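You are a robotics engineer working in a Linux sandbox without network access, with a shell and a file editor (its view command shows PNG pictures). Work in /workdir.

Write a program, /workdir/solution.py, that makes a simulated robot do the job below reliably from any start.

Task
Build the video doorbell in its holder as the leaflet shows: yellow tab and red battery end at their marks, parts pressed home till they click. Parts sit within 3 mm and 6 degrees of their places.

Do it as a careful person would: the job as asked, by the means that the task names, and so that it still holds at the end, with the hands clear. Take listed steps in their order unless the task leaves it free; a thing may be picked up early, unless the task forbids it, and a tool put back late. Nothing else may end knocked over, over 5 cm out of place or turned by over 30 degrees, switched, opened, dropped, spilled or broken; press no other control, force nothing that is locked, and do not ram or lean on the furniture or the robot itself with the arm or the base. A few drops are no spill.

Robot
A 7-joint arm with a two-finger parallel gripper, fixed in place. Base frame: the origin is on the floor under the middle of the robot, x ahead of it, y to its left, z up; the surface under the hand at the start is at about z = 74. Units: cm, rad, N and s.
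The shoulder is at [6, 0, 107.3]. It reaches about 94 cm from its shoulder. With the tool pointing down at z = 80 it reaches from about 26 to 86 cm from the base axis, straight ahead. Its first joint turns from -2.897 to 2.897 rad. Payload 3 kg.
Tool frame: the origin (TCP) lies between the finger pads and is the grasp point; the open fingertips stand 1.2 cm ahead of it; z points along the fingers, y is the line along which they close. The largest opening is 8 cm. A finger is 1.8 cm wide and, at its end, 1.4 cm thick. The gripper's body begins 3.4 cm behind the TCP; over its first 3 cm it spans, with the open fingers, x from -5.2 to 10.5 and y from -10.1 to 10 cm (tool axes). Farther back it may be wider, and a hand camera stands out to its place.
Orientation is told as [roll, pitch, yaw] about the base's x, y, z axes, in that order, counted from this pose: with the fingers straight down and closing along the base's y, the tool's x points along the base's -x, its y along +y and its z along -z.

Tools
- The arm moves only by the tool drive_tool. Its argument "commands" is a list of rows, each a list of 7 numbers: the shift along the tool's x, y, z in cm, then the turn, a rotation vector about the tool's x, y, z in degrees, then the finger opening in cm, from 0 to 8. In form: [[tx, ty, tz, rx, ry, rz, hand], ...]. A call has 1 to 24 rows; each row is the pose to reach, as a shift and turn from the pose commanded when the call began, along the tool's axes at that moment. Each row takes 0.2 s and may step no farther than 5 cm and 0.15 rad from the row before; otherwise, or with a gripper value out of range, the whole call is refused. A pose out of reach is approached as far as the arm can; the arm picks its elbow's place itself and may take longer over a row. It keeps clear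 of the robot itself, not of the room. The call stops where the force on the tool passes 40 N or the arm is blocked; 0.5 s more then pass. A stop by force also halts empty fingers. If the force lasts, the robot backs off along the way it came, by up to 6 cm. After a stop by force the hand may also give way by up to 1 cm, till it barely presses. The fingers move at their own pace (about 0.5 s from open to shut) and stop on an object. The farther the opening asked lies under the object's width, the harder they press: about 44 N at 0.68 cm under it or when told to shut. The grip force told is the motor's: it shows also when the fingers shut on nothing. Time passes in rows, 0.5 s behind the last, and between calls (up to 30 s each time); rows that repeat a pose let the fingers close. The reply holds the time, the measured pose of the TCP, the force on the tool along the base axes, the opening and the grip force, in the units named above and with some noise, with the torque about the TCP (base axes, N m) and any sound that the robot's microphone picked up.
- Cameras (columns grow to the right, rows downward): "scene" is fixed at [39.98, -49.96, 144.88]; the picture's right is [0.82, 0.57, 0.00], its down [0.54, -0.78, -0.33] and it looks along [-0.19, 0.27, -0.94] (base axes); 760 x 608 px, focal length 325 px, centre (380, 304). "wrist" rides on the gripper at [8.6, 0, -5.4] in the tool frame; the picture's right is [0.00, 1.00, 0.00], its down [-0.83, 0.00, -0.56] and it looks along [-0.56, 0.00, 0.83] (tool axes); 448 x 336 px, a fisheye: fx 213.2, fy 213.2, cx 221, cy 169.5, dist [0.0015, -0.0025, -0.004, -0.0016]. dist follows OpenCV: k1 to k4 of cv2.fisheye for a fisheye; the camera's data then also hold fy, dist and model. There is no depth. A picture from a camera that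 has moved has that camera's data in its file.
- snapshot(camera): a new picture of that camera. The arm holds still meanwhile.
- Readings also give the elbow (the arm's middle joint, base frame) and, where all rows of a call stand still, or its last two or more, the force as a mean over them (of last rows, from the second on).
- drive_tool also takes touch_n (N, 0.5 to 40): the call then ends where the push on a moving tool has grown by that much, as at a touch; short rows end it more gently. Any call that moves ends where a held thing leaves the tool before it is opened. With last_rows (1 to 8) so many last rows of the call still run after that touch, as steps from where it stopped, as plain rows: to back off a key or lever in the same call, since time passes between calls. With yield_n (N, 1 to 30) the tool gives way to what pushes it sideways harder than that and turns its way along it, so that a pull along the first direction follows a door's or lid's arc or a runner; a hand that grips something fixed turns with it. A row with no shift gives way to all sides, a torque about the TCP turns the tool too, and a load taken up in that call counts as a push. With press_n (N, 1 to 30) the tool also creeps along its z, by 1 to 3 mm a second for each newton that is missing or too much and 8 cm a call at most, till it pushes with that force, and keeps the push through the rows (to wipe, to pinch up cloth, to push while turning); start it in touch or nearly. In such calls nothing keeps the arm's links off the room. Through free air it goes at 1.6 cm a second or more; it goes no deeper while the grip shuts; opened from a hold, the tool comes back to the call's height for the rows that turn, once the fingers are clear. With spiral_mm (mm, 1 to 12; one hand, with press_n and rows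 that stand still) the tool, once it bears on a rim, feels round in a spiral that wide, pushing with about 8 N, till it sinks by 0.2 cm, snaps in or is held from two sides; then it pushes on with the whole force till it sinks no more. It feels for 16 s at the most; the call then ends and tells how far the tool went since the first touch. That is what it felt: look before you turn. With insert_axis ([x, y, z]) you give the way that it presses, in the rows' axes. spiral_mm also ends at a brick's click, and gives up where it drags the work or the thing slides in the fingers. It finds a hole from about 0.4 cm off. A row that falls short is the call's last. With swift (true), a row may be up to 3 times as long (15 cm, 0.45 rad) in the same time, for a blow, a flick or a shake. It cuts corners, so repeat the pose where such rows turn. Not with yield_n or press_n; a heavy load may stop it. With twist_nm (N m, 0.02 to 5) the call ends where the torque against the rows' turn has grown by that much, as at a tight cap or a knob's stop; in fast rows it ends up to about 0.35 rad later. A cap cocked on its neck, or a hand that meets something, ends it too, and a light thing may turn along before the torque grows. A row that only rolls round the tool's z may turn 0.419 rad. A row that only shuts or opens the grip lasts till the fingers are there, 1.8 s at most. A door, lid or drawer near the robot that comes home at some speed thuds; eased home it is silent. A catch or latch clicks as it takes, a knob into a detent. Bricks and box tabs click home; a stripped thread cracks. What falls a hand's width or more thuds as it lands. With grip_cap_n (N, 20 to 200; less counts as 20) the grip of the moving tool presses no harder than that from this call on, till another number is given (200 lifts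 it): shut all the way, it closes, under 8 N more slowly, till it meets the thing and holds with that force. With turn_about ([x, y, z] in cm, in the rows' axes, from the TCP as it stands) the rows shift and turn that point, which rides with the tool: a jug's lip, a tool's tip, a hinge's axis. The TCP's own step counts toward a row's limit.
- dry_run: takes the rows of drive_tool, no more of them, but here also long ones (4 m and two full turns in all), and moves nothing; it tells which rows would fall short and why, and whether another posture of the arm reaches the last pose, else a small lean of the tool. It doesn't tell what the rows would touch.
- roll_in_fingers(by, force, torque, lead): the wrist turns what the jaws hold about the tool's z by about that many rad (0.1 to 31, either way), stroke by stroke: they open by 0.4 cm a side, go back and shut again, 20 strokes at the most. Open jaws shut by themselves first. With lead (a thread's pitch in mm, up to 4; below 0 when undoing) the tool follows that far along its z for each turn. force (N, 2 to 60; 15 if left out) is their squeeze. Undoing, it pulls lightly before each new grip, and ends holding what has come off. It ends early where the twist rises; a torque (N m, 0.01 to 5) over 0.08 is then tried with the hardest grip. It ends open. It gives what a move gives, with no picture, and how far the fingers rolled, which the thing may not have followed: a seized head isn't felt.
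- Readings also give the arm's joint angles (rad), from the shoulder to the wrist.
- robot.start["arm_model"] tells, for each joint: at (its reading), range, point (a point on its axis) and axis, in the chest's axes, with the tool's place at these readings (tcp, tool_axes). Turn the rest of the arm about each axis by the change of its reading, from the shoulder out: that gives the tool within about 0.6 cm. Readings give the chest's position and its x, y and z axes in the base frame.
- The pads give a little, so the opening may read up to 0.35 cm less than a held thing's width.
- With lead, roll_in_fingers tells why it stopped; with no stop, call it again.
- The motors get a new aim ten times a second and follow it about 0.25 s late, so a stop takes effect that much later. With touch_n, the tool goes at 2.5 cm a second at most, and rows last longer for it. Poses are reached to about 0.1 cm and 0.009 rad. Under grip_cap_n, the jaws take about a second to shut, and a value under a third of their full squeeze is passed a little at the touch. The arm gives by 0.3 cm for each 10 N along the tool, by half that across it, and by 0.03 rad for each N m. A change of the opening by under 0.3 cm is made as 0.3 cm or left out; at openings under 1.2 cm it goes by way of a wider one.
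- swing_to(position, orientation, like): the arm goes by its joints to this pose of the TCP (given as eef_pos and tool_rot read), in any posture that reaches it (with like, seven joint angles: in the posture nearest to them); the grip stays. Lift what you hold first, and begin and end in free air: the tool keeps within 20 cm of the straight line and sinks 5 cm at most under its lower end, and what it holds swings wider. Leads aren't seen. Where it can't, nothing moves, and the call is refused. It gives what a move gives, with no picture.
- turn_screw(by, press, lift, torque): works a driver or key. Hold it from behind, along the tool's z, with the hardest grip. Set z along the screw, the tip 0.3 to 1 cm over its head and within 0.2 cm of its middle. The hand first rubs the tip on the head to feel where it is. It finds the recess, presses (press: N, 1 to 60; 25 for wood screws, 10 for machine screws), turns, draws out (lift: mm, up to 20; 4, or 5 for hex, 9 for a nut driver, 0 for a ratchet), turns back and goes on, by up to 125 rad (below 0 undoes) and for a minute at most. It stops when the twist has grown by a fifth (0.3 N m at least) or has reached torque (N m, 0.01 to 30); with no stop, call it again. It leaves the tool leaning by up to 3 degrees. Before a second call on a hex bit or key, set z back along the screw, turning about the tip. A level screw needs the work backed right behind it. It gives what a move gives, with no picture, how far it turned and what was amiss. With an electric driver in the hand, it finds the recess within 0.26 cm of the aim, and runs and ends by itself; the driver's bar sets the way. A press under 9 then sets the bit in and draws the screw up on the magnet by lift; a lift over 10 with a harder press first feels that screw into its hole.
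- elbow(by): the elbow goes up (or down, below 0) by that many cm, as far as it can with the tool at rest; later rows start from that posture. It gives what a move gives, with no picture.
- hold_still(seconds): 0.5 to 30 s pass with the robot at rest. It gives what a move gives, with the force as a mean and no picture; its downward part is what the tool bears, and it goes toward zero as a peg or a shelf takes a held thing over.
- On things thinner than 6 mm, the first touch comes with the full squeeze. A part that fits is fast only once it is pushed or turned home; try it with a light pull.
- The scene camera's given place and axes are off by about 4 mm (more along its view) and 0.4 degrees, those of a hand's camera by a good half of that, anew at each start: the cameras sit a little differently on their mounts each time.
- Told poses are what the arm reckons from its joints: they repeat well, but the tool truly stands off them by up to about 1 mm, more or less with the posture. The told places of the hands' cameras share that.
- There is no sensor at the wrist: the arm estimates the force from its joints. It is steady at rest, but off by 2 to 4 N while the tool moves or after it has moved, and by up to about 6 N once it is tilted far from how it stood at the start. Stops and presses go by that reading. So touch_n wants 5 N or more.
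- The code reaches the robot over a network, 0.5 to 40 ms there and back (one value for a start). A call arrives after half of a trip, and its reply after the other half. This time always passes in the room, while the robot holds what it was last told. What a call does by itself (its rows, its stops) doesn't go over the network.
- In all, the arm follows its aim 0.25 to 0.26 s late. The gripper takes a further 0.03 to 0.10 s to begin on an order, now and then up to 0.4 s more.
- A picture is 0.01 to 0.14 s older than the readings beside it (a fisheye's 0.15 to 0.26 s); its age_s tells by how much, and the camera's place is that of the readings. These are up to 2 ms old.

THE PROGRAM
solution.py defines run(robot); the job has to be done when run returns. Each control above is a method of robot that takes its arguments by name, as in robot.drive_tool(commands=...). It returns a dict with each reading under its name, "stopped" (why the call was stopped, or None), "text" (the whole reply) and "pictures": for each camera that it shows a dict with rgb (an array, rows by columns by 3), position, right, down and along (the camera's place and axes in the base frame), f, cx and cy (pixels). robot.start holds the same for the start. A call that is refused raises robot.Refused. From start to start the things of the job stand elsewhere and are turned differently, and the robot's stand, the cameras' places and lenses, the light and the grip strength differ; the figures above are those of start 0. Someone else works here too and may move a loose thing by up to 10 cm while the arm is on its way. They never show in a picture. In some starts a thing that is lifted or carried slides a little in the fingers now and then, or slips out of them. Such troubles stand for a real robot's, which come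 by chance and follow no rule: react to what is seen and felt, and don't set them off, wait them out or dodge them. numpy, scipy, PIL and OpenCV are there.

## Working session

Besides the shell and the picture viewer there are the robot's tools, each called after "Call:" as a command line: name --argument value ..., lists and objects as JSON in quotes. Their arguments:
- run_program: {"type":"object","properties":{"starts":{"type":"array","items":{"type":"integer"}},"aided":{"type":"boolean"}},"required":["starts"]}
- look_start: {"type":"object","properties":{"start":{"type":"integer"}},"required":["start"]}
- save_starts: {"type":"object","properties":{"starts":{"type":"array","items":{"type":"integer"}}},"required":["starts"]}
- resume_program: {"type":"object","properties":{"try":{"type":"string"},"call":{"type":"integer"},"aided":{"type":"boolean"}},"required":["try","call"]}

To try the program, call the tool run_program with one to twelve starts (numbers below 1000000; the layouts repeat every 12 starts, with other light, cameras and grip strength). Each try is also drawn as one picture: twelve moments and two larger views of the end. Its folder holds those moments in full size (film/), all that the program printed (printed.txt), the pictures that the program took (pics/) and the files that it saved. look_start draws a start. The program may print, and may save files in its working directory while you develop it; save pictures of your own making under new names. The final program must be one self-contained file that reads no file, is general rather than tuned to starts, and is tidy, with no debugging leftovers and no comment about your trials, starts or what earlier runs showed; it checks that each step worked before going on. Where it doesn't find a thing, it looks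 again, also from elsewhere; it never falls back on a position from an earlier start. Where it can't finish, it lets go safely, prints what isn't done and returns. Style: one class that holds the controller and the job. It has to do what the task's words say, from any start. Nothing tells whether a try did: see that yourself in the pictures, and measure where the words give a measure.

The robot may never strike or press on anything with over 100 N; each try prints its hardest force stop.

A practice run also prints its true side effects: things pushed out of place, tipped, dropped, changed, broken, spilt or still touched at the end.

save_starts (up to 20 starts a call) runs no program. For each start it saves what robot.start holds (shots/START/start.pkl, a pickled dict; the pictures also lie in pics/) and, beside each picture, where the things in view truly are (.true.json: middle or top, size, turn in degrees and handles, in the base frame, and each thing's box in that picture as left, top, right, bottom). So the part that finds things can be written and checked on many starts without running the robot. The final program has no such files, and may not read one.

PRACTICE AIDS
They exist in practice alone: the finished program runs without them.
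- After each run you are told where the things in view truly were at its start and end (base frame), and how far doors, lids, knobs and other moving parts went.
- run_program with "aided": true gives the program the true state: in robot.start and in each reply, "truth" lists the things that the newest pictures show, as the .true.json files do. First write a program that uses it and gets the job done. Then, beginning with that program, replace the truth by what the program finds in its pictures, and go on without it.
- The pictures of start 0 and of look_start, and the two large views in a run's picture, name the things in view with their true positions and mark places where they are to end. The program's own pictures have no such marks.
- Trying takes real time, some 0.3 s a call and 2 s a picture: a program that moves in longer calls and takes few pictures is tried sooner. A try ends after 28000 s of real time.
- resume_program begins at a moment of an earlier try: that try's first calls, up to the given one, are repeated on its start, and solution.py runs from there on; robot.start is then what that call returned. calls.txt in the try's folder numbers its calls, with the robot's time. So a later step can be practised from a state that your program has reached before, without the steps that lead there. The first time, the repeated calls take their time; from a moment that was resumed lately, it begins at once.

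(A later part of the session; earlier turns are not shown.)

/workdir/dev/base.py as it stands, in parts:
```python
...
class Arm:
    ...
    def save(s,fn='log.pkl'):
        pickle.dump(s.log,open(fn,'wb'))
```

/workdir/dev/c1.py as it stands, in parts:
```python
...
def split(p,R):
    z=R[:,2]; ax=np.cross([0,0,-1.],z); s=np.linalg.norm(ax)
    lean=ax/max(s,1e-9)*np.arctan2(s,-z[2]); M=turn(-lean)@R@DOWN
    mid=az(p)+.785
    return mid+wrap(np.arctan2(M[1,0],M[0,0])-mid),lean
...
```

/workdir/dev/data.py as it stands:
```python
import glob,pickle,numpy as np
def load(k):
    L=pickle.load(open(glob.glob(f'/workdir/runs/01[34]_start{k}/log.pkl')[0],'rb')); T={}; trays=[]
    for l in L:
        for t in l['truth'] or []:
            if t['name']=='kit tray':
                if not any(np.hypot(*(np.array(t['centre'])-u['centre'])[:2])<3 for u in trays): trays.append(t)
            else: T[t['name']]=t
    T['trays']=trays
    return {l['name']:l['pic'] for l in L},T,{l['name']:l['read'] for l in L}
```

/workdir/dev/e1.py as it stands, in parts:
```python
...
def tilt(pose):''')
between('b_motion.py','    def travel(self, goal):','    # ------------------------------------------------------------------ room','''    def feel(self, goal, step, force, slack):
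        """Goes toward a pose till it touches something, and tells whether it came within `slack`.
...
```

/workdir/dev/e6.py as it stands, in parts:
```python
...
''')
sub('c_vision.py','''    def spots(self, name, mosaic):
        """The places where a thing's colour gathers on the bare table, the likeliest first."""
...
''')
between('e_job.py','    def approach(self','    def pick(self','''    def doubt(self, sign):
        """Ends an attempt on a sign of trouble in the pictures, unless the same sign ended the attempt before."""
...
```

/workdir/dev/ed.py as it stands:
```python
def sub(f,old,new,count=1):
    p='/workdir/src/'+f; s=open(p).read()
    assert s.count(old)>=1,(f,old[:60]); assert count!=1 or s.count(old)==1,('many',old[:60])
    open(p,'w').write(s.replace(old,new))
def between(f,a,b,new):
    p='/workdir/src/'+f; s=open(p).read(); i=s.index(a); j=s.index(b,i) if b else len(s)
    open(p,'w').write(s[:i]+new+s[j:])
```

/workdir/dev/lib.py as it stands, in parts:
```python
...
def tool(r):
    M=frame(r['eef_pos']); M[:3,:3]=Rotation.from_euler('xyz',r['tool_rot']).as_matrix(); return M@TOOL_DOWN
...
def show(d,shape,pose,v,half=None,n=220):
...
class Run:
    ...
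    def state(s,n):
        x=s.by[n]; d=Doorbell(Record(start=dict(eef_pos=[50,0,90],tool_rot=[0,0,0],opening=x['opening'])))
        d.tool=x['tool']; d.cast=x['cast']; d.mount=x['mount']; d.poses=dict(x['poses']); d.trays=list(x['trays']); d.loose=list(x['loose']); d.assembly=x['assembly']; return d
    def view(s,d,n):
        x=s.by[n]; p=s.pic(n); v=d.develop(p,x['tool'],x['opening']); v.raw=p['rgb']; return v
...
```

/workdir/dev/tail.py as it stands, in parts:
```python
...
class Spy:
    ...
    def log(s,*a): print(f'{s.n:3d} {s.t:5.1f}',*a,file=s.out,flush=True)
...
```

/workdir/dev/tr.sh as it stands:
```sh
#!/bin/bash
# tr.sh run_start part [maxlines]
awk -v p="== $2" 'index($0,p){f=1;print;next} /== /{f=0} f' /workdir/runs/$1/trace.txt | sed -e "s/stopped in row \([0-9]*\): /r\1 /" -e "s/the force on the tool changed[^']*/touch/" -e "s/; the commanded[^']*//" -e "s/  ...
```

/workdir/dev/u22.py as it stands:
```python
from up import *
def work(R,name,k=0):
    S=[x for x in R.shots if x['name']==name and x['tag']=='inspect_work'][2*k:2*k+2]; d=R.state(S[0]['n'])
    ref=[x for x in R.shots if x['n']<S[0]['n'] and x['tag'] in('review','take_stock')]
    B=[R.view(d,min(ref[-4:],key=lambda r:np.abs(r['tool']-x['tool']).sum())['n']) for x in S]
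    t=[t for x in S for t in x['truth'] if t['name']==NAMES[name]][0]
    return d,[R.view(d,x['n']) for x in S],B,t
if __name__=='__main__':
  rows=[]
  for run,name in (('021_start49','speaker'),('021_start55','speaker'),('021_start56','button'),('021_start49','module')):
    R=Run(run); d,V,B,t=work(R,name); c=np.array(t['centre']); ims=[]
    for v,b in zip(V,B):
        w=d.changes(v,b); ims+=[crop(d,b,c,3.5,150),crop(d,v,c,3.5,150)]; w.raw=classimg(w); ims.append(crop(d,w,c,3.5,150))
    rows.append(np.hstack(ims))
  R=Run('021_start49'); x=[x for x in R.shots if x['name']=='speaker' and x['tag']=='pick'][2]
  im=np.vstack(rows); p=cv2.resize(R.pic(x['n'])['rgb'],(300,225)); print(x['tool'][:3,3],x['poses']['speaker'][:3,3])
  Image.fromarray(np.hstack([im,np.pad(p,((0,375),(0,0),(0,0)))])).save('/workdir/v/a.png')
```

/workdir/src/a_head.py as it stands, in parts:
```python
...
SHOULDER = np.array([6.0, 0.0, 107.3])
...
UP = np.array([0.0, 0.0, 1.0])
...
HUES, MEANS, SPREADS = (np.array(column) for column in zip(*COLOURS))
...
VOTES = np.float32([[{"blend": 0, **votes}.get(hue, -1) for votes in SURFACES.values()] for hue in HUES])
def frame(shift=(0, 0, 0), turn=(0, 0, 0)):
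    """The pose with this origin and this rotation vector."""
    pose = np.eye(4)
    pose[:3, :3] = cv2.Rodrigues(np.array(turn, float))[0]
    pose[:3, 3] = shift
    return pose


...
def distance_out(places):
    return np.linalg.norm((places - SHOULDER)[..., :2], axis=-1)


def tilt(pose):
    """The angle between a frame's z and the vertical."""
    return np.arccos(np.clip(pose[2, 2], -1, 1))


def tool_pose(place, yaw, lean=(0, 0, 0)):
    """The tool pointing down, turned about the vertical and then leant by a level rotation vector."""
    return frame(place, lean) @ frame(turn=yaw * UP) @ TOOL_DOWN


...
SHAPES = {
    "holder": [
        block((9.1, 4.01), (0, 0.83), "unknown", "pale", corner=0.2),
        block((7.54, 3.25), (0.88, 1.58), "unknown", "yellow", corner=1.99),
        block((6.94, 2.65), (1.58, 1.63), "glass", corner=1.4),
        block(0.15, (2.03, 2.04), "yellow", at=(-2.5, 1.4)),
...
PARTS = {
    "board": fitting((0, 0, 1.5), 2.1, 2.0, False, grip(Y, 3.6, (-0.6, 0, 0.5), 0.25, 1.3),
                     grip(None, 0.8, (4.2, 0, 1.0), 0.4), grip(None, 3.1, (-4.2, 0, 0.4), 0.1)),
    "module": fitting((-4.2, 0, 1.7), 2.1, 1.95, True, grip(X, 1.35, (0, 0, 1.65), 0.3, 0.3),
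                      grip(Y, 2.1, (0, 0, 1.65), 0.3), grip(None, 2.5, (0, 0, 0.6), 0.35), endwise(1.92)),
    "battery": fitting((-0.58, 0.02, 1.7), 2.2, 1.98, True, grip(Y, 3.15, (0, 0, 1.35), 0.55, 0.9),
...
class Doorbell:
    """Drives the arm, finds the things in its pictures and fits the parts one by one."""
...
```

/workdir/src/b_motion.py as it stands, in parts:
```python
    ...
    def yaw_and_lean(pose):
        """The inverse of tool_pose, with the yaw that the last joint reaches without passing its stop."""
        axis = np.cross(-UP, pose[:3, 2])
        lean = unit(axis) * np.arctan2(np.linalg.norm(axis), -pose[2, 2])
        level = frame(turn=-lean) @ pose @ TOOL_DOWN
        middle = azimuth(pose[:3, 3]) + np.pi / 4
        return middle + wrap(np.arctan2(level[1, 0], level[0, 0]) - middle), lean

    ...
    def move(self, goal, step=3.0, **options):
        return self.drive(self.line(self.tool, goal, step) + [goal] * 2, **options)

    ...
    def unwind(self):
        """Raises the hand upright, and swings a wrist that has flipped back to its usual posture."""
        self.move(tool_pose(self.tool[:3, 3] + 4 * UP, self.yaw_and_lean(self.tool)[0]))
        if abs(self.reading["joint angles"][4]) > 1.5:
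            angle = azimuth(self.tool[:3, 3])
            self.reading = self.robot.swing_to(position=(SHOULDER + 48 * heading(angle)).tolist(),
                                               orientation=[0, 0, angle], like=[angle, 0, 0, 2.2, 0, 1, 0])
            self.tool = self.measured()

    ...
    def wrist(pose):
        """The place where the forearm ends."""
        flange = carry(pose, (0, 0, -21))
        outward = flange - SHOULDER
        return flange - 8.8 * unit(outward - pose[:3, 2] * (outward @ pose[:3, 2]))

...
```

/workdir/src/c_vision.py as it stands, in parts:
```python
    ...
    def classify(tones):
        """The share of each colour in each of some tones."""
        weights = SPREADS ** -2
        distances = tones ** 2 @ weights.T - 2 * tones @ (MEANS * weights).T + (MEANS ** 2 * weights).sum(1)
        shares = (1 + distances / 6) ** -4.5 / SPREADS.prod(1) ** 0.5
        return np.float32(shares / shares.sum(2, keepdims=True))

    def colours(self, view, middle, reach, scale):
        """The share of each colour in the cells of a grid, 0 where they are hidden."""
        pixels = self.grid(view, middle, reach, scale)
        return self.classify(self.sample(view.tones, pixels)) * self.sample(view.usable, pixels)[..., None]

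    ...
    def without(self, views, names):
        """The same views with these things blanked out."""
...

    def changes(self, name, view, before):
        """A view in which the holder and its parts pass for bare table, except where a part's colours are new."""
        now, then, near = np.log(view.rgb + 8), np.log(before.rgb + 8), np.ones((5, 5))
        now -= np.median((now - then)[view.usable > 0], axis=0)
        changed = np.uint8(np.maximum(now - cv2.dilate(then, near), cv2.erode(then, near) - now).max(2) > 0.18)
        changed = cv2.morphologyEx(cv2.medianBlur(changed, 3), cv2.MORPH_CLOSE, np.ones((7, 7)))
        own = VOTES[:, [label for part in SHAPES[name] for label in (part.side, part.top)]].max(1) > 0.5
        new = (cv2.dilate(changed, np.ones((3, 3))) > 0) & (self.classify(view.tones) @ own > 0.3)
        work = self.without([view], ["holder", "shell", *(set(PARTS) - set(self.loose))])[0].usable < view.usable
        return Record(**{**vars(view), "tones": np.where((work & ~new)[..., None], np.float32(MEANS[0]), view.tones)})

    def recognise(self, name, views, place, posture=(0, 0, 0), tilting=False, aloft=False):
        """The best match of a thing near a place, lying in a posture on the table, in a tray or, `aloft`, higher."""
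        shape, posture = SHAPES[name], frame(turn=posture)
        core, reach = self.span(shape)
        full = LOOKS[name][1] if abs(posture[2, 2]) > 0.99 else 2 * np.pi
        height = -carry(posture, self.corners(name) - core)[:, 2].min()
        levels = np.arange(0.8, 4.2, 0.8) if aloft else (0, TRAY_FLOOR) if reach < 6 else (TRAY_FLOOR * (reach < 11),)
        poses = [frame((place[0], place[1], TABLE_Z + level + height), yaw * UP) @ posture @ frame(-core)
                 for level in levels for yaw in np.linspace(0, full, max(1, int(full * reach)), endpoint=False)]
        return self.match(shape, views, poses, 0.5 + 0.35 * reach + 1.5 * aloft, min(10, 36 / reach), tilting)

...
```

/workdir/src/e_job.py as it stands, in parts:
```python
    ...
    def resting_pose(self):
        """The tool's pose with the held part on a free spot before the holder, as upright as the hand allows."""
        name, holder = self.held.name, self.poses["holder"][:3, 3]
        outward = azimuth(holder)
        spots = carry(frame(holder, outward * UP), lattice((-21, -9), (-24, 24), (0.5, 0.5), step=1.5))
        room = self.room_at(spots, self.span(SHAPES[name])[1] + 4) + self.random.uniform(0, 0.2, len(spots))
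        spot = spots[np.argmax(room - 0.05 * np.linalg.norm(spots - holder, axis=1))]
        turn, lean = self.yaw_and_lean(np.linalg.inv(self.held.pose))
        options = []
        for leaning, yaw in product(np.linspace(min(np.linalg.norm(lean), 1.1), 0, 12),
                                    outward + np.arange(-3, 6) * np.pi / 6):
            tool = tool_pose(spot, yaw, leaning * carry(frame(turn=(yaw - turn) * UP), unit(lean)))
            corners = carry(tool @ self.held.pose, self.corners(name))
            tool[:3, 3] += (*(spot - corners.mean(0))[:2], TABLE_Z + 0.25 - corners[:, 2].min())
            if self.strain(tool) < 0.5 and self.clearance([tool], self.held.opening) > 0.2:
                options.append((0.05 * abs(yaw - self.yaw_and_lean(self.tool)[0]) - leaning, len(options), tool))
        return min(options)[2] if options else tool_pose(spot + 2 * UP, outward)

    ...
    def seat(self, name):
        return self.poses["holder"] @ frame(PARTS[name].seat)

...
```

Call:
run_program --starts '[112,118,97,101,105,111]' --aided true

```text
start 112: the program ran to its end; ended at 970 s after 522 calls; force stops 0; side effects: none; picture: runs/032_start112/film.png
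truly, at the start (base frame, cm): doorbell board middle [72.8, 50.5, 76.4], turned 174.0 degrees; speaker middle [62.2, 18.7, 74.8], turned -48.0 degrees; light ring middle [84.7, -17.1, 75.2], turned -129.0 degrees; lens seal middle [47.7, -20.3, 74.8], turned -66.0 degrees; doorbell module middle [82.8, 13.4, 75.0], turned 44.0 degrees; battery middle [65.0, 34.9, 75.6], turned -96.0 degrees; bell button middle [79.6, 18.0, 74.9], turned 9.0 degrees; doorbell cover middle [74.2, -11.8, 76.0], turned -93.0 degrees; lens bezel middle [60.3, 23.6, 74.5], turned 168.0 degrees; kit tray middle [64.6, 40.7, 74.8], turned -89.0 degrees; doorbell shell middle [70.8, 13.0, 75.4], turned -90.0 degrees
truly, at the end (base frame, cm): light ring middle [70.8, 8.7, 76.9], turned 171.0 degrees; bell button middle [70.8, 8.8, 77.3], turned 59.0 degrees; doorbell cover middle [70.8, 13.0, 76.9], turned -91.0 degrees; lens bezel middle [70.8, 17.2, 78.4], turned -90.0 degrees; doorbell shell middle [70.8, 13.0, 75.4], turned -90.0 degrees; leaflet middle [99.2, 10.2, 87.3], turned -87.0 degrees; kit tray middle [70.5, -13.0, 74.8], turned -90.0 degrees; kit tray middle [64.6, 40.7, 74.8], turned -89.0 degrees
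Setback: dropped.
Setback: dropped.
Setback: dropped.
Setback: dropped.
Setback: dropped.
Setback: dropped.
The doorbell is built.

start 118: the program ran to its end; ended at 1356 s after 683 calls; force stops 0; side effects: bell cover is still touched; picture: runs/032_start118/film.png
truly, at the start (base frame, cm): doorbell board middle [18.4, 55.1, 75.6], turned 160.0 degrees; speaker middle [39.2, 51.1, 74.8], turned 170.0 degrees; light ring middle [37.8, 41.7, 75.2], turned -76.0 degrees; lens seal middle [46.8, 31.9, 74.8], turned -21.0 degrees; doorbell module middle [51.8, 61.2, 75.0], turned 158.0 degrees; battery middle [24.7, 82.9, 74.8], turned 83.0 degrees; bell button middle [55.0, 47.0, 74.9], turned -171.0 degrees; doorbell cover middle [69.9, 32.9, 76.0], turned -48.0 degrees; lens bezel middle [31.3, 52.8, 75.3], turned -8.0 degrees; doorbell shell middle [47.9, 45.1, 75.4], turned -45.0 degrees; kit tray middle [68.2, 29.5, 74.8], turned -45.0 degrees; kit tray middle [30.6, 62.4, 74.8], turned -45.0 degrees
truly, at the end (base frame, cm): doorbell board middle [48.0, 45.1, 76.2], turned -46.0 degrees; speaker middle [49.1, 43.6, 76.5], turned 134.0 degrees; light ring middle [51.0, 42.1, 76.9], turned 79.0 degrees; lens seal middle [45.0, 48.1, 76.9], turned 146.0 degrees; doorbell module middle [45.1, 48.1, 76.7], turned -46.0 degrees; battery middle [47.6, 45.6, 76.6], turned -45.0 degrees; bell button middle [50.9, 42.1, 77.3], turned -26.0 degrees; doorbell cover middle [33.7, 33.5, 97.8], turned -42.0 degrees; lens bezel middle [31.2, 52.8, 75.3], turned -8.0 degrees; doorbell shell middle [48.0, 45.1, 75.4], turned -45.0 degrees; kit tray middle [30.6, 62.4, 74.8], turned -45.0 degrees; kit tray middle [68.6, 29.0, 74.8], turned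 -46.0 degrees
Setback: dropped.
Setback: dropped.
Setback: the fingers did not close on the module as planned.
Setback: dropped.
Setback: dropped.
Setback: dropped.
Setback: dropped.
Setback: dropped.
Setback: dropped.
Setback: the arm was stopped on its way.
Setback: the arm was stopped on its way.
Setback: the arm was stopped on its way.
Setback: the arm was stopped on its way.
Setback: the arm was stopped on its way.
Setback: the arm was stopped on its way.
Setback: the arm was stopped on its way.
Setback: the arm was stopped on its way.
Setback: the arm was stopped on its way.
Setback: the arm was stopped on its way.
Setback: the arm was stopped on its way.
Stopped: the cover would not go in. Not fitted: cover, bezel.

start 97: the program ran to its end; ended at 1276 s after 614 calls; force stops 0; side effects: none; picture: runs/032_start97/film.png
truly, at the start (base frame, cm): doorbell board middle [61.0, 21.8, 75.5], turned 67.0 degrees; speaker middle [59.7, 31.2, 75.6], turned -26.0 degrees; light ring middle [75.7, -21.5, 75.2], turned -11.0 degrees; lens seal middle [57.7, -30.6, 75.6], turned 38.0 degrees; doorbell module middle [48.3, -0.7, 75.0], turned 48.0 degrees; battery middle [42.2, 27.6, 74.8], turned -134.0 degrees; bell button middle [39.5, -6.3, 74.9], turned 95.0 degrees; doorbell cover middle [64.4, -25.3, 76.0], turned -93.0 degrees; lens bezel middle [63.0, 14.9, 75.3], turned -104.0 degrees; doorbell shell middle [60.8, -2.0, 75.4], turned -90.0 degrees; kit tray middle [62.0, 22.3, 74.8], turned -89.0 degrees
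truly, at the end (base frame, cm): light ring middle [60.9, -6.3, 76.9], turned 78.0 degrees; bell button middle [60.9, -6.2, 77.3], turned 166.0 degrees; doorbell cover middle [60.8, -2.0, 76.9], turned -90.0 degrees; lens bezel middle [60.8, 2.2, 78.4], turned -44.0 degrees; doorbell shell middle [60.8, -2.0, 75.4], turned -90.0 degrees; kit tray middle [61.9, 22.3, 74.8], turned -89.0 degrees; leaflet middle [85.7, 9.5, 87.3], turned -88.0 degrees; kit tray middle [60.8, -26.5, 74.8], turned -90.0 degrees
Setback: dropped.
Setback: dropped.
Setback: dropped.
Setback: the fingers did not close on the speaker as planned.
Setback: dropped.
Setback: the button slipped out of the fingers.
Setback: dropped.
Setback: the cover slid in the fingers.
The doorbell is built.

start 101: the program ran to its end; ended at 666 s after 392 calls; force stops 0; side effects: none; picture: runs/032_start101/film.png
truly, at the start (base frame, cm): doorbell board middle [68.5, 9.4, 76.4], turned -96.0 degrees; speaker middle [45.8, 25.9, 74.8], turned 47.0 degrees; light ring middle [36.0, -31.0, 75.2], turned 8.0 degrees; lens seal middle [42.8, -26.4, 74.8], turned 163.0 degrees; doorbell module middle [48.3, -10.1, 75.0], turned 129.0 degrees; battery middle [59.7, 30.6, 75.6], turned 6.0 degrees; bell button middle [46.7, -4.2, 74.9], turned -20.0 degrees; doorbell cover middle [65.4, -31.8, 76.0], turned -95.0 degrees; lens bezel middle [60.0, 21.6, 75.3], turned 5.0 degrees; kit tray middle [62.0, 21.0, 74.8], turned -94.0 degrees
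truly, at the end (base frame, cm): light ring middle [60.8, -11.1, 76.9], turned 123.0 degrees; bell button middle [60.8, -11.2, 77.3], turned 55.0 degrees; doorbell cover middle [60.8, -7.0, 76.9], turned -90.0 degrees; lens bezel middle [60.8, -2.8, 78.4], turned 48.0 degrees; doorbell shell middle [60.8, -7.0, 75.4], turned -90.0 degrees; leaflet middle [85.6, -1.1, 87.3], turned -86.0 degrees; kit tray middle [62.0, 21.1, 74.8], turned -94.0 degrees; kit tray middle [61.8, -32.9, 74.8], turned -92.0 degrees
Setback: dropped.
Setback: dropped.
Setback: dropped.
The doorbell is built.

start 105: the program ran to its end; ended at 1575 s after 811 calls; force stops 0; side effects: none; picture: runs/032_start105/film.png
truly, at the start (base frame, cm): doorbell board middle [54.9, 21.2, 76.4], turned -142.0 degrees; speaker middle [66.9, 34.5, 75.6], turned 118.0 degrees; light ring middle [82.7, -19.3, 75.2], turned -83.0 degrees; lens seal middle [51.0, -6.7, 74.8], turned 133.0 degrees; doorbell module middle [49.8, 11.8, 75.0], turned -129.0 degrees; battery middle [63.3, 40.2, 75.6], turned -43.0 degrees; bell button middle [59.5, -7.3, 75.3], turned -70.0 degrees; doorbell cover middle [54.6, -25.2, 76.0], turned -38.0 degrees; lens bezel middle [72.0, 8.6, 74.5], turned -177.0 degrees; kit tray middle [63.1, 30.9, 74.8], turned -104.0 degrees
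truly, at the end (base frame, cm): light ring middle [60.9, -1.2, 76.9], turned -43.0 degrees; lens seal middle [60.7, 7.1, 76.9], turned -175.0 degrees; doorbell module middle [60.7, 7.1, 76.7], turned -87.0 degrees; bell button middle [60.9, -1.3, 77.3], turned 148.0 degrees; doorbell cover middle [60.8, 2.9, 77.0], turned -90.0 degrees; lens bezel middle [48.7, 2.1, 74.6], turned -22.0 degrees; doorbell shell middle [60.8, 3.0, 75.4], turned -90.0 degrees; kit tray middle [57.2, -24.3, 74.8], turned -71.0 degrees; kit tray middle [62.9, 30.8, 74.8], turned -103.0 degrees; leaflet middle [88.4, 13.7, 87.3], turned -91.0 degrees
Setback: dropped.
Setback: dropped.
Setback: dropped.
Setback: the light ring slipped out of the fingers.
Setback: the light ring slipped out of the fingers.
Setback: the seal slipped out of the fingers.
Setback: dropped.
Setback: the bezel is not in sight.
Setback: the bezel is not in sight.
Setback: the bezel is not in sight.
Setback: the bezel is not in sight.
Setback: the bezel is not in sight.
Setback: the fingers did not close on the bezel as planned.
Setback: the bezel did not go home.
Setback: the bezel slipped out of the fingers.
Stopped: the bezel would not go in. Not fitted: bezel.

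start 111: the program ran to its end; ended at 1045 s after 558 calls; force stops 0; side effects: none; picture: runs/032_start111/film.png
truly, at the start (base frame, cm): doorbell board middle [19.9, 70.0, 76.0], turned -141.0 degrees; speaker middle [38.7, 76.5, 74.8], turned 131.0 degrees; light ring middle [68.2, 20.6, 76.0], turned -154.0 degrees; lens seal middle [43.3, 35.9, 74.8], turned 38.0 degrees; doorbell module middle [37.2, 41.5, 75.0], turned 138.0 degrees; battery middle [55.9, 60.8, 74.8], turned -66.0 degrees; bell button middle [34.0, 44.7, 74.9], turned -133.0 degrees; doorbell cover middle [68.5, 32.5, 76.0], turned -68.0 degrees; lens bezel middle [17.3, 40.0, 74.5], turned -162.0 degrees; kit tray middle [65.8, 29.9, 74.8], turned -65.0 degrees
truly, at the end (base frame, cm): light ring middle [47.5, 45.7, 76.9], turned -19.0 degrees; bell button middle [47.5, 45.7, 77.3], turned -74.0 degrees; doorbell cover middle [44.4, 48.7, 76.9], turned -45.0 degrees; lens bezel middle [41.5, 51.6, 78.4], turned -132.0 degrees; doorbell shell middle [44.4, 48.7, 75.4], turned -45.0 degrees; leaflet middle [69.9, 65.9, 87.3], turned -46.0 degrees; kit tray middle [27.1, 65.9, 74.8], turned -45.0 degrees; kit tray middle [65.8, 29.9, 74.8], turned -65.0 degrees
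Setback: dropped.
Setback: the board slipped out of the fingers.
Setback: dropped.
Setback: the battery is not where it was.
Setback: dropped.
Setback: dropped.
Setback: the cover slid in the fingers.
Setback: dropped.
Setback: the bezel is not where it was.
Setback: the bezel slipped out of the fingers.
The doorbell is built.
```

```bash
cd /workdir/dev; export OMP_NUM_THREADS=1; python sm.py 032
```

```text
032_start101 666.0s boa:nDv!X WDD mod:Dv!X WDDp bat:Dv!X WDDp spe:D but:D(0.85)p lig:D sea:D cov:Dp bez:Dp
032_start105 1575.3s boa:D mod:Dp bat:Dv!X <180>n<180>n<180>n<90>nDsp spe:Dv!X <90>nDs but:Dv!X <90>n<180>n<90>nD(0.75)p lig:D!slip ?#D!slip D sea:D!slip D cov:Dp bez:Dv!X w?!sight w?!sight w?!sight w?!sight w?!sight W?POPn!close <180>Dsp!home <180>n<180>n<180>n!slip <180>n<163>n
032_start111 1045.2s boa:Dv!X WDD!slip <36>nD mod:Dp bat:nDv!X <90>n!moved <90>nDp spe:nDv!X W<97>?nD but:D(0.77)p lig:Dv!X D sea:D cov:D(0.67)!slid Dv!X <41>nDp bez:D!moved D!slip Dp
032_start112 970.3s boa:nD mod:nDv!X WDDp bat:Dp spe:Dv!X WnD but:Dp lig:nDv!X WDD sea:Dv!X <180>D cov:Dv!X <180>nDp bez:Dv!X WnDp
032_start118 1356.2s boa:Dv!X WnD mod:Dv!X W?n!close WDDp bat:nDv!X Dp spe:nDv!X <90>n<90>nD but:Dv!X W<152>nw<90>nD(0.75)p lig:Dv!X <90>nD sea:Dv!X <51>nD cov:Dv!X <180>n<180>n!X !X !X !X !X !X !X !X !X !X !X !X !X !X 
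032_start97 1275.8s boa:Dv!X WDD mod:Dv!X WDDp bat:Dsp spe:Dv!X w<90>?n!close <90>wnDs but:Dv!X <90>n<180>n<180>n!slip <90>wnD lig:D sea:D cov:Dv!X <180>n<180>nD(0.30)!slid Dp bez:Dp
```

```bash
cd /workdir/dev; bash tr.sh 032_start118 cover 30 | cut -c1-210; echo; bash tr.sh 032_start105 bezel 200 | grep -v "elbow\|] None" | head -34 | cut -c1-150
```

```text
601 1194.2 == cover
605 1198.1 inspect [69.9 32.7] score 2.11 level True z 0.81 tilt 0 [err 0.1 0.1 0.0 y-0 true tilt 0]
612 1211.1 pick direct True cost 0.1 lean 0 pitch 0 strain 0.0 room 0.53 kind 0 [err 0.1 0.1 0.0 y-0 true tilt 0] o 4.92
613 1213.8 DROP [3.1 2.2 4. ]
614 1215.5 !! insert dropped
624 1232.2 inspect [51.7 44.5] score 1.98 level True z 2.47 tilt 180 [err -0.0 -0.1 0.1 y-0 true tilt 180]
631 1262.6 pick direct False cost 20.5 lean 39 pitch 140 strain 0.0 room 0.31 kind 1 [err -0.0 -0.1 0.1 y-0 true tilt 180] o 4.95
635 1272.6 call put_down {'touch_n': 5} ['r12 touch'] F [ 5. -1. 1.] z 9.76 o 4.95 
637 1275.4 put_down tilt 77 lowest 0.34
646 1292.2 inspect [37.8 29.9] score 1.96 level True z 2.51 tilt 180 [err -0.0 0.0 0.1 y180 true tilt 180]
653 1318.9 pick direct False cost 18.5 lean 48 pitch 132 strain 0.0 room 0.49 kind 1 [err -0.0 0.0 0.1 y180 true tilt 180] o 4.95
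655 1324.6 call put_down {} ["row 17 (row 17: the arm would meet the robot's body; short by 0.4 cm and 0.087 rad)"] F [-1. 2. -1.] z 14.82 o 4.95 
656 1327.0 !! put_down the arm was stopped on its way
657 1329.8 call put_down {} ["row 8 (row 8: the arm would meet the robot's body; short by 0.3 cm and 0.105 rad)"] F [0. 1. 2.] z 16.62 o 4.95 
658 1331.9 !! put_down the arm was stopped on its way
659 1333.3 call put_down {} ["row 4 (row 4: the arm would meet the robot's body; short by 0.4 cm and 0.07 rad)"] F [-1. 1. -1.] z 19.08 o 4.95 
660 1334.9 !! put_down the arm was stopped on its way
661 1336.1 call put_down {} ["row 3 (row 3: the arm would meet the robot's body; short by 0.9 cm and 0.122 rad)"] F [1. 0. 0.] z 22.06 o 4.95 
662 1337.4 !! put_down the arm was stopped on its way
663 1338.5 call put_down {} ["row 2 (row 2: the arm would meet the robot's body; short by 0.7 cm and 0.07 rad)"] F [-0. 0. 3.] z 25.42 o 4.95 
664 1339.2 call put_down {} ["row 1 (row 1: the arm would meet the robot's body; short by 0.8 cm and 0.017 rad)"] F [1. 1. 1.] z 26.65 o 4.95 
664 1339.2 !! put_down the arm was stopped on its way
665 1340.2 call put_down {} ["row 2 (row 2: the arm would meet the robot's body; short by 1.3 cm and 0.122 rad)"] F [ 1. -0. 1.] z 26.62 o 4.95 
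666 1341.0 call put_down {} ["row 1 (row 1: the arm would meet the robot's body; short by 1.8 cm and 0.017 rad)"] F [ 1. -0. 1.] z 26.83 o 4.95 
666 1341.0 !! put_down the arm was stopped on its way
667 1341.9 call put_down {} ["r2 the arm was blocked (arm near the robot's body)'s body; short by 1.3 cm and 0.122 rad)"] F [ 1. -0. 1.] z 26.83 o 4.95 
668 1342.6 call put_down {} ["row 1 (row 1: the arm would meet the robot's body; short by 1.6 cm and 0.017 rad)"] F [ 0. -0. 1.] z 27.20 o 4.95 
668 1342.6 !! put_down the arm was stopped on its way
669 1343.7 call put_down {} ["row 2 (row 2: the arm would meet the robot's body; short by 1.5 cm and 0.14 rad)"] F [ 0. -0. 1.] z 27.19 o 4.95 
670 1344.4 call put_down {} ["row 1 (row 1: the arm would meet the robot's body; short by 1.9 cm and 0.017 rad)"] F [ 1. -0. 1.] z 27.30 o 4.95 

498 1044.5 == bezel
502 1048.2 inspect [72. 8.5] score 1.66 level True z -0.03 tilt 0 [err -0.1 -0.1 0.0 y0 true tilt 0]
504 1052.0 rival score 1.64 level True tilt 0
509 1061.8 pick direct True cost 0.0 lean 0 pitch 0 strain 0.0 room 0.54 kind 0 [err -0.1 -0.1 0.0 y0 true tilt 0] o 3.28
510 1065.7 DROP [-0.4 0.5 1.8]
511 1067.5 !! insert dropped
521 1080.6 inspect_work None
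542 1107.5 pick o 7.97
542 1107.5 !! pick the bezel is not in sight
548 1118.3 inspect_work None
569 1145.6 pick o 7.97
569 1145.6 !! pick the bezel is not in sight
575 1156.0 inspect_work None
595 1181.1 pick o 7.97
595 1181.1 !! pick the bezel is not in sight
601 1191.8 inspect_work None
621 1218.2 pick o 7.97
621 1218.2 !! pick the bezel is not in sight
627 1228.6 inspect_work None
648 1256.3 pick o 7.97
648 1256.3 !! pick the bezel is not in sight
654 1267.1 inspect_work score 0.79 z 3.23 tilt 61 [err 1.0 0.1 -1.2 y0 true tilt 11]
680 1318.3 call pick {'grip_cap_n': 45} ['pop'] F [-3. 23. 12.] z 5.12 o 0.74 
680 1318.3 pick direct False cost 7.5 lean 29 pitch 48 strain 0.0 room 0.28 kind 0 [err 1.0 0.1 -1.2 y0 true tilt 11] o 0.74
680 1318.3 !! pick the fingers did not close on the bezel as planned
691 1330.6 inspect [62.2 7.6] score 1.71 level True z -0.22 tilt 0 [err -0.1 0.0 -0.3 y0 true tilt 180]
693 1334.9 rival score 1.75 level True tilt 0
700 1343.8 pick direct True cost 0.1 lean 0 pitch 0 strain 0.0 room 0.50 kind 0 [err -0.1 0.0 -0.3 y0 true tilt 180] o 3.24
702 1346.1 steady 1.00
705 1350.5 call insert {'touch_n': 6} ['r8 touch'] F [-4. -1. 3.] z 6.03 o 3.24 
705 1350.5 at h 4.22 xy -0.03 0.03 F 3
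706 1367.5 call insert {'press_n': 10, 'spiral_mm': 4} [] F [ 1. -2. 10.] z 5.55 o 3.24 
706 1367.5 at h 3.74 xy -0.23 -0.36 F 10
707 1368.6 at h 3.80 xy -0.32 -0.42 F 7
```

```bash
cd /workdir/dev; export OMP_NUM_THREADS=1 OPENBLAS_NUM_THREADS=1; cat > u37.py <<'E'
from lib import *
R=Run('032_start118')
for n,tag,rows,o,r in R.calls:
    if 647<=n<=660: print(n,tag,rows,np.round(r['eef_pos']),'out %.0f'%distance_out(np.array(r['eef_pos'])),np.round(r['tool_rot'],1),np.round(r['joint angles'],1),np.round(r['elbow']))
R=Run('032_start105'); ims=[]
ns=[x['n'] for x in R.shots if x['name']=='cover' and x['tag']=='review'][-2:]+[519,521]; print(ns,[(x['n'],x['tag']) for x in R.shots if 510<x['n']<523])
t=[t for t in R.by[521]['truth'] if t['name']=='lens bezel'][0]; print(t['centre'],t['tilt'],t['foot_top_z'])
d=R.state(521); print(d.seat('bezel')[:3,3]); V=[R.view(d,n) for n in ns]
p=frame(np.array(t['centre'])-[0,0,.54])
ims=[show(d,SHAPES['bezel'],p,v,4,300) for v in V]
Image.fromarray(np.hstack(ims)).save('/workdir/v/a.png')
E
python u37.py
```

```text
647 pick 18 [36. 30. 81.] out 43 [ 0.   0.8 -0.3] [0.6 0.5 0.  2.2 0.6 1.2 0.4] [ 25.  12. 132.]
649 pick 4 [33. 31. 78.] out 41 [ 0.   0.8 -0.3] [0.6 0.5 0.  2.3 0.7 1.1 0.3] [ 25.  13. 131.]
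650 pick 7 [32. 31. 76.] out 41 [ 0.   0.8 -0.3] [0.6 0.5 0.1 2.3 0.7 1.  0.3] [ 25.  13. 130.]
651 pick 7 [32. 31. 76.] out 41 [ 0.   0.8 -0.3] [0.6 0.5 0.1 2.3 0.7 1.  0.3] [ 25.  13. 130.]
653 pick 5 [32. 31. 82.] out 41 [ 0.   0.8 -0.3] [0.6 0.4 0.1 2.3 0.7 1.1 0.4] [ 22.  11. 133.]
654 put_down 3 [32. 31. 81.] out 41 [ 0.   0.8 -0.3] [0.6 0.4 0.1 2.3 0.7 1.1 0.4] [ 22.  11. 133.]
655 put_down 20 [35. 32. 89.] out 43 [-0.1 -0.9 -0.6] [ 2.4  0.6 -1.2  2.5 -0.3  0.8  2.1] [ -4.  20. 131.]
656 put_down 9 [35. 32. 93.] out 43 [ 0.  -0.  -0.7] [ 2.8  0.2 -1.9  2.6  0.4  0.7  1.3] [  4.   9. 139.]
657 put_down 12 [34. 33. 91.] out 44 [-0.  -0.8 -0.7] [ 2.5  0.5 -1.4  2.5 -0.3  0.8  2. ] [ -3.  17. 134.]
658 put_down 8 [34. 33. 95.] out 44 [ 0.  -0.  -0.7] [ 2.9  0.3 -2.   2.6  0.4  0.7  1.3] [  1.   9. 138.]
659 put_down 11 [35. 32. 93.] out 44 [ 0.  -0.3 -0.7] [ 2.7  0.5 -1.7  2.6  0.3  0.7  1.5] [ -4.  14. 135.]
660 put_down 5 [35. 32. 97.] out 44 [-0.   0.  -0.7] [ 2.8  0.5 -2.   2.5  0.6  0.9  1.2] [ -2.  11. 137.]
[496, 498, 519, 521] [(515, 'inspect'), (517, 'inspect'), (519, 'inspect_work'), (521, 'inspect_work')]
[61.2, 7.5, 78.7] 11 [77.7, 79.6]
[60.79842725  7.19597416 77.84967898]
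```

View /workdir/v/a.png

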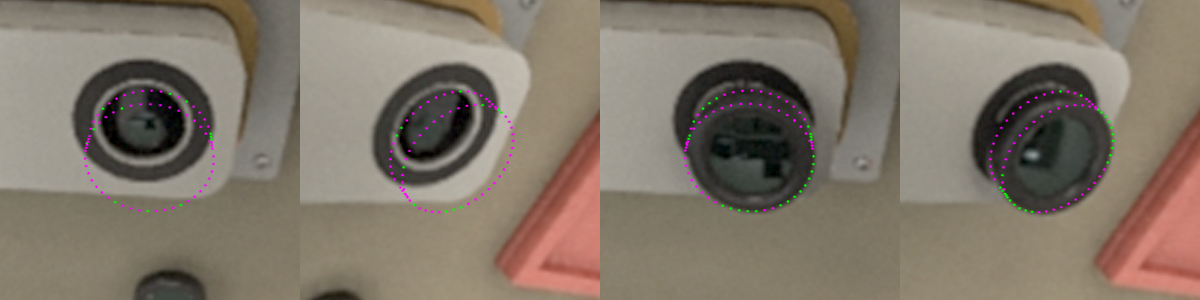

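```bash
cd /workdir/dev; export OMP_NUM_THREADS=1 OPENBLAS_NUM_THREADS=1; cat u23.py; cat > u38.py <<'E'
from lib import *
rows=[]
for f in sorted(glob.glob('/workdir/runs/0[23]*/log.pkl')):
    nm=f.split('/')[-2]
    if int(nm[:3])<22: continue
    calls=pickle.load(open(f,'rb'))[1]; prev=0
    for n,tag,k,o,r in calls:
        P=tool(r); reach=Doorbell.wrist(P)-SHOULDER; j=r['joint angles']
        rows.append((np.linalg.norm(reach),180-np.degrees(tilt(P)),abs(j[2]),abs(j[4]),j[5],j[3],any(a.startswith('out of') for a in r)))
A=np.array(rows,float)
for lo,hi in ((0,20),(20,23),(23,26),(26,29),(29,33),(33,40),(40,80)):
    for l0,l1 in ((0,20),(20,45),(45,90)):
        m=(A[:,0]>=lo)&(A[:,0]<hi)&(A[:,1]>=l0)&(A[:,1]<l1)
        if m.any(): print(f'stretch {lo}-{hi} lean {l0}-{l1} n {m.sum()} j3>1: {(A[m,2]>1).mean():.2f} max j3 {A[m,2].max():.1f} max j5 {A[m,3].max():.1f} short {A[m,6].sum():.0f}')
E
python u38.py
```

```text
from u22 import *
import re
rows=[]
for f in sorted(glob.glob('/workdir/runs/02[1-9]_start*/log.pkl')):
  run=f.split('/')[-2]; R=Run(run)
  for name in PARTS:
    S=[x for x in R.shots if x['name']==name and x['tag']=='inspect_work']
    for k in range(min(2,len(S)//2)):
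      try: d,V,B,t=work(R,name,k)
      except IndexError: continue
      c=np.array(t['centre'])
      if d.distance(SHAPES['holder'],carry(np.linalg.inv(d.poses['holder']),c[None])*(1,1,0))[0]>1.5: continue
      it=iter(V); d.work_views=B; d.look=lambda g: next(it); d.upward=S[2*k].get('upward',{})
      r=d.inspect_work(name)
      print(run,name,k,'true tilt',t['tilt'],'z %.1f'%(c[2]-74),r and ('score %.2f tilt %.0f'%(r.score,np.degrees(tilt(r.pose))),np.round(d.middle(name,r.pose)-c,1)))
stretch 0-20 lean 0-20 n 4 j3>1: 1.00 max j3 1.3 max j5 0.9 short 1
stretch 20-23 lean 0-20 n 37 j3>1: 0.00 max j3 0.9 max j5 1.2 short 0
stretch 20-23 lean 20-45 n 1 j3>1: 1.00 max j3 1.9 max j5 1.0 short 0
stretch 23-26 lean 0-20 n 200 j3>1: 0.10 max j3 2.4 max j5 1.0 short 0
stretch 23-26 lean 20-45 n 3 j3>1: 1.00 max j3 2.3 max j5 0.7 short 0
stretch 26-29 lean 0-20 n 560 j3>1: 0.07 max j3 2.8 max j5 1.3 short 1
stretch 26-29 lean 20-45 n 14 j3>1: 0.64 max j3 1.7 max j5 2.0 short 0
stretch 29-33 lean 0-20 n 824 j3>1: 0.12 max j3 2.8 max j5 2.9 short 26
stretch 29-33 lean 20-45 n 53 j3>1: 0.30 max j3 2.3 max j5 2.2 short 0
stretch 29-33 lean 45-90 n 5 j3>1: 0.00 max j3 0.7 max j5 2.3 short 0
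stretch 33-40 lean 0-20 n 2328 j3>1: 0.04 max j3 2.8 max j5 2.9 short 35
stretch 33-40 lean 20-45 n 225 j3>1: 0.18 max j3 2.4 max j5 2.0 short 1
stretch 33-40 lean 45-90 n 52 j3>1: 0.10 max j3 1.2 max j5 2.2 short 1
stretch 40-80 lean 0-20 n 11924 j3>1: 0.01 max j3 2.7 max j5 1.5 short 0
stretch 40-80 lean 20-45 n 469 j3>1: 0.04 max j3 2.8 max j5 1.9 short 8
stretch 40-80 lean 45-90 n 247 j3>1: 0.00 max j3 0.8 max j5 1.3 short 0
```

```bash
cd /workdir/dev; export OMP_NUM_THREADS=1 OPENBLAS_NUM_THREADS=1; sed -i "s#/workdir/runs/02\[1-9\]_start\*#/workdir/runs/0[23][0-9]_start*#; s#  run=f.split('/')\[-2\]; R=Run(run)#  run=f.split('/')[-2]\n  if run[:3] not in ('025','026','027','032'): continue\n  R=Run(run)#; s#range(min(2,len(S)//2))#range(min(1,len(S)//2))#" u23.py; (python u23.py > /tmp/old.txt 2>&1 &) ; sleep 5; python - <<'E'
from ed import *
sub('b_motion.py','''        """Raises the hand upright, and swings a wrist that has flipped back to its usual posture."""
        self.move(tool_pose(self.tool[:3, 3] + 4 * UP, self.yaw_and_lean(self.tool)[0]))
        if abs(self.reading["joint angles"][4]) > 1.5:''','''        """Raises the hand upright, and swings an arm whose elbow or wrist has strayed back to its usual posture."""
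        self.move(tool_pose(self.tool[:3, 3] + 8 * UP, self.yaw_and_lean(self.tool)[0]))
        if max(abs(self.reading["joint angles"][joint]) for joint in (2, 4)) > 1.2:''')
sub('e_job.py','''                options.append((0.05 * abs(yaw - self.yaw_and_lean(self.tool)[0]) - leaning, len(options), tool))
        return min(options)[2] if options else tool_pose(spot + 2 * UP, outward)''','''                cost = 0.05 * abs(yaw - self.yaw_and_lean(self.tool)[0]) - leaning * self.random.uniform(1, 1.1)
                options.append((cost, tool))
        return min(options, key=lambda option: option[0])[1] if options else tool_pose(spot + 2 * UP, outward)''')
between('c_vision.py','    def changes(self','    def recognise','''    def changes(self, name, view, before):
        """A view in which the holder and its parts pass for bare table, except where they have a part's colours.

        Such colours are kept where they are new, and count for nothing where they are not.
        """
        now, then, near = np.log(view.rgb + 8), np.log(before.rgb + 8), np.ones((5, 5))
        now -= np.median((now - then)[view.usable > 0], axis=0)
        changed = np.uint8(np.maximum(now - cv2.dilate(then, near), cv2.erode(then, near) - now).max(2) > 0.18)
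        changed = cv2.morphologyEx(cv2.medianBlur(changed, 3), cv2.MORPH_CLOSE, np.ones((7, 7)))
        hues = VOTES[:, [label for part in SHAPES[name] for label in (part.side, part.top)]].max(1) > 0.5
        own, old = self.classify(view.tones) @ hues > 0.3, cv2.dilate(changed, np.ones((3, 3))) == 0
        work = self.without([view], ["holder", "shell", *(set(PARTS) - set(self.loose))])[0].usable < view.usable
        tones = view.tones.copy()
        tones[work & ~own], tones[work & own & old] = MEANS[0], MEANS[HUES == "blend"]
        return Record(**{**vars(view), "tones": tones})

''')
E
python u23.py > /tmp/new.txt 2>&1; sleep 20; paste <(sed -e 's/_start/ /' -e 's/true tilt//' /tmp/old.txt | tr -d "()',[]" | sed 's/array//; s/  */ /g') <(sed 's/.* z [0-9.]* //' /tmp/new.txt | tr -d "()',[]" | sed 's/array//; s/  */ /g')
```

```text
025 101 board 0 0 z 2.8 score 1.39 tilt 0 0. -0. -0.	score 1.44 tilt 1 0. -0. -0.
025 101 module 0 0 z 3.1 score 0.93 tilt 1 0. 0. -0.1	score 1.14 tilt 0 0. 0. -0.1
025 101 battery 0 0 z 2.9 score 1.78 tilt 0 0. 0. 0.	score 1.80 tilt 0 0. 0. 0.
025 103 board 0 0 z 2.8 score 1.40 tilt 0 0. -0.1 0.1	score 1.43 tilt 0 0. -0.1 0.1
025 103 module 0 90 z 2.9 score 0.95 tilt 90 0.1 -0.1 0. 	None
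025 104 button 0 0 z 4.4 score 1.30 tilt 104 0.2 -0.1 0.1	score 1.30 tilt 104 0.2 -0.1 0.1
025 104 cover 0 11 z 3.9 score 1.21 tilt 10 0.1 0.1 0. 	score 1.27 tilt 10 0.1 0.1 0. 
025 104 bezel 0 0 z 4.7 score 1.12 tilt 47 0.4 -0.4 -0.7	score 1.35 tilt 0 -0. 0. 0.
025 107 light ring 0 30 z 2.6 score 1.34 tilt 30 0.1 -0. 0. 	score 1.37 tilt 30 0.1 -0. 0. 
025 97 board 0 0 z 2.8 score 1.40 tilt 0 0.1 -0. -0. 	score 1.46 tilt 0 0.1 -0. -0. 
025 97 module 0 0 z 2.9 score 0.94 tilt 0 0.5 -0. -1.2	score 1.35 tilt 0 0.2 0.1 -0.1
027 108 board 0 0 z 2.8 score 1.26 tilt 0 0.1 0.1 0.1	score 1.32 tilt 0 0.1 0.1 0.1
027 108 module 0 0 z 3.1 score 1.07 tilt 6 0.1 -0.1 -0. 	score 1.13 tilt 13 0.2 -0.1 -0.1
027 108 cover 0 38 z 3.0 score 1.19 tilt 109 -1. 0.6 -0.3	score 1.20 tilt 109 -1. 0.6 -0.3
027 108 bezel 0 0 z 4.7 score 0.97 tilt 0 0.1 -0. -0. 	score 1.21 tilt 0 0.1 -0.1 0. 
027 110 bezel 0 0 z 4.7 score 0.95 tilt 15 0.2 0.2 -0.8	score 1.20 tilt 22 0.2 0.2 -0.5
027 111 board 0 0 z 2.8 score 1.50 tilt 0 -0. 0. 0.	score 1.54 tilt 0 -0. 0. 0.
027 111 bezel 0 0 z 4.7 score 0.96 tilt 90 0.2 0.2 -0.2	score 1.03 tilt 84 -0.2 1. -0.8
027 112 speaker 0 37 z 2.8 score 0.80 tilt 36 0. 0. -0.1	score 0.84 tilt 36 0. 0. -0.1
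027 112 light ring 0 0 z 2.9 score 1.21 tilt 0 0. 0. 0.2	score 1.25 tilt 0 0. 0. 0.2
027 112 seal 0 163 z 1.2 None	None
027 114 module 0 0 z 3.1 score 1.09 tilt 0 -0.2 0. 0. 	score 1.27 tilt 3 -0.2 0. 0. 
027 114 button 0 156 z 1.5 None	None
027 114 bezel 0 0 z 4.7 score 0.87 tilt 16 0.1 0.4 -1. 	score 1.14 tilt 0 0.2 0.8 -2.4
027 118 board 0 0 z 2.8 score 1.48 tilt 0 0.1 0.1 -0.1	score 1.49 tilt 0 0.1 0.1 -0.1
027 118 module 0 0 z 3.1 score 0.81 tilt 15 0. 0.1 -0.4	score 1.11 tilt 4 -0. 0. -0.
032 101 board 0 0 z 2.8 score 1.37 tilt 1 0. 0.1 -0. 	score 1.41 tilt 1 0. 0.1 -0. 
032 101 module 0 0 z 3.1 score 1.04 tilt 0 0. 0. -0.	score 1.21 tilt 0 0. 0. -0.
032 101 battery 0 2 z 3.0 score 1.69 tilt 3 0.1 0. -0. 	score 1.73 tilt 3 0.1 0. -0. 
032 105 bezel 0 11 z 4.7 None	score 1.03 tilt 40 0.5 0.2 -1.3
032 111 board 0 0 z 2.8 score 1.50 tilt 0 0. -0. -0.	score 1.53 tilt 0 0. -0. -0.
032 111 speaker 0 97 z 2.7 score 1.35 tilt 96 0.1 0. 0. 	score 1.37 tilt 96 0.1 0. -0. 
032 112 module 0 0 z 3.1 score 1.14 tilt 1 0.1 -0. 0. 	score 1.28 tilt 2 0.1 -0. 0. 
032 112 speaker 0 28 z 2.8 score 1.02 tilt 25 0.1 -0.1 -0.1	score 1.06 tilt 26 0.1 -0.1 -0.1
032 112 light ring 0 0 z 2.9 score 1.19 tilt 0 0. -0. 0.2	score 1.24 tilt 0 0. -0.1 0.2
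032 112 bezel 0 0 z 4.7 score 1.41 tilt 180 0. -0. 0.3	score 1.20 tilt 44 0.2 -0. -0.3
032 118 board 0 31 z 1.6 score 1.36 tilt 31 0. 0. -0.1	score 0.99 tilt 22 -0.1 -0.2 -0.2
032 118 module 0 0 z 3.1 score 0.88 tilt 31 0.2 0.2 -0.9	score 1.02 tilt 5 -0. 0.1 -0.1
032 118 button 0 152 z 3.0 score 1.13 tilt 130 -0.1 -0. 0.4	score 1.15 tilt 152 -0.2 -0.1 0.3
032 97 board 0 0 z 2.8 score 1.42 tilt 0 0.1 0. -0.1	score 1.47 tilt 0 0.1 0. -0.1
032 97 module 0 0 z 3.1 score 1.05 tilt 5 0.1 -0. -0. 	score 1.10 tilt 8 0.2 0. -0.2
032 97 speaker 0 90 z 1.1 None	None
```

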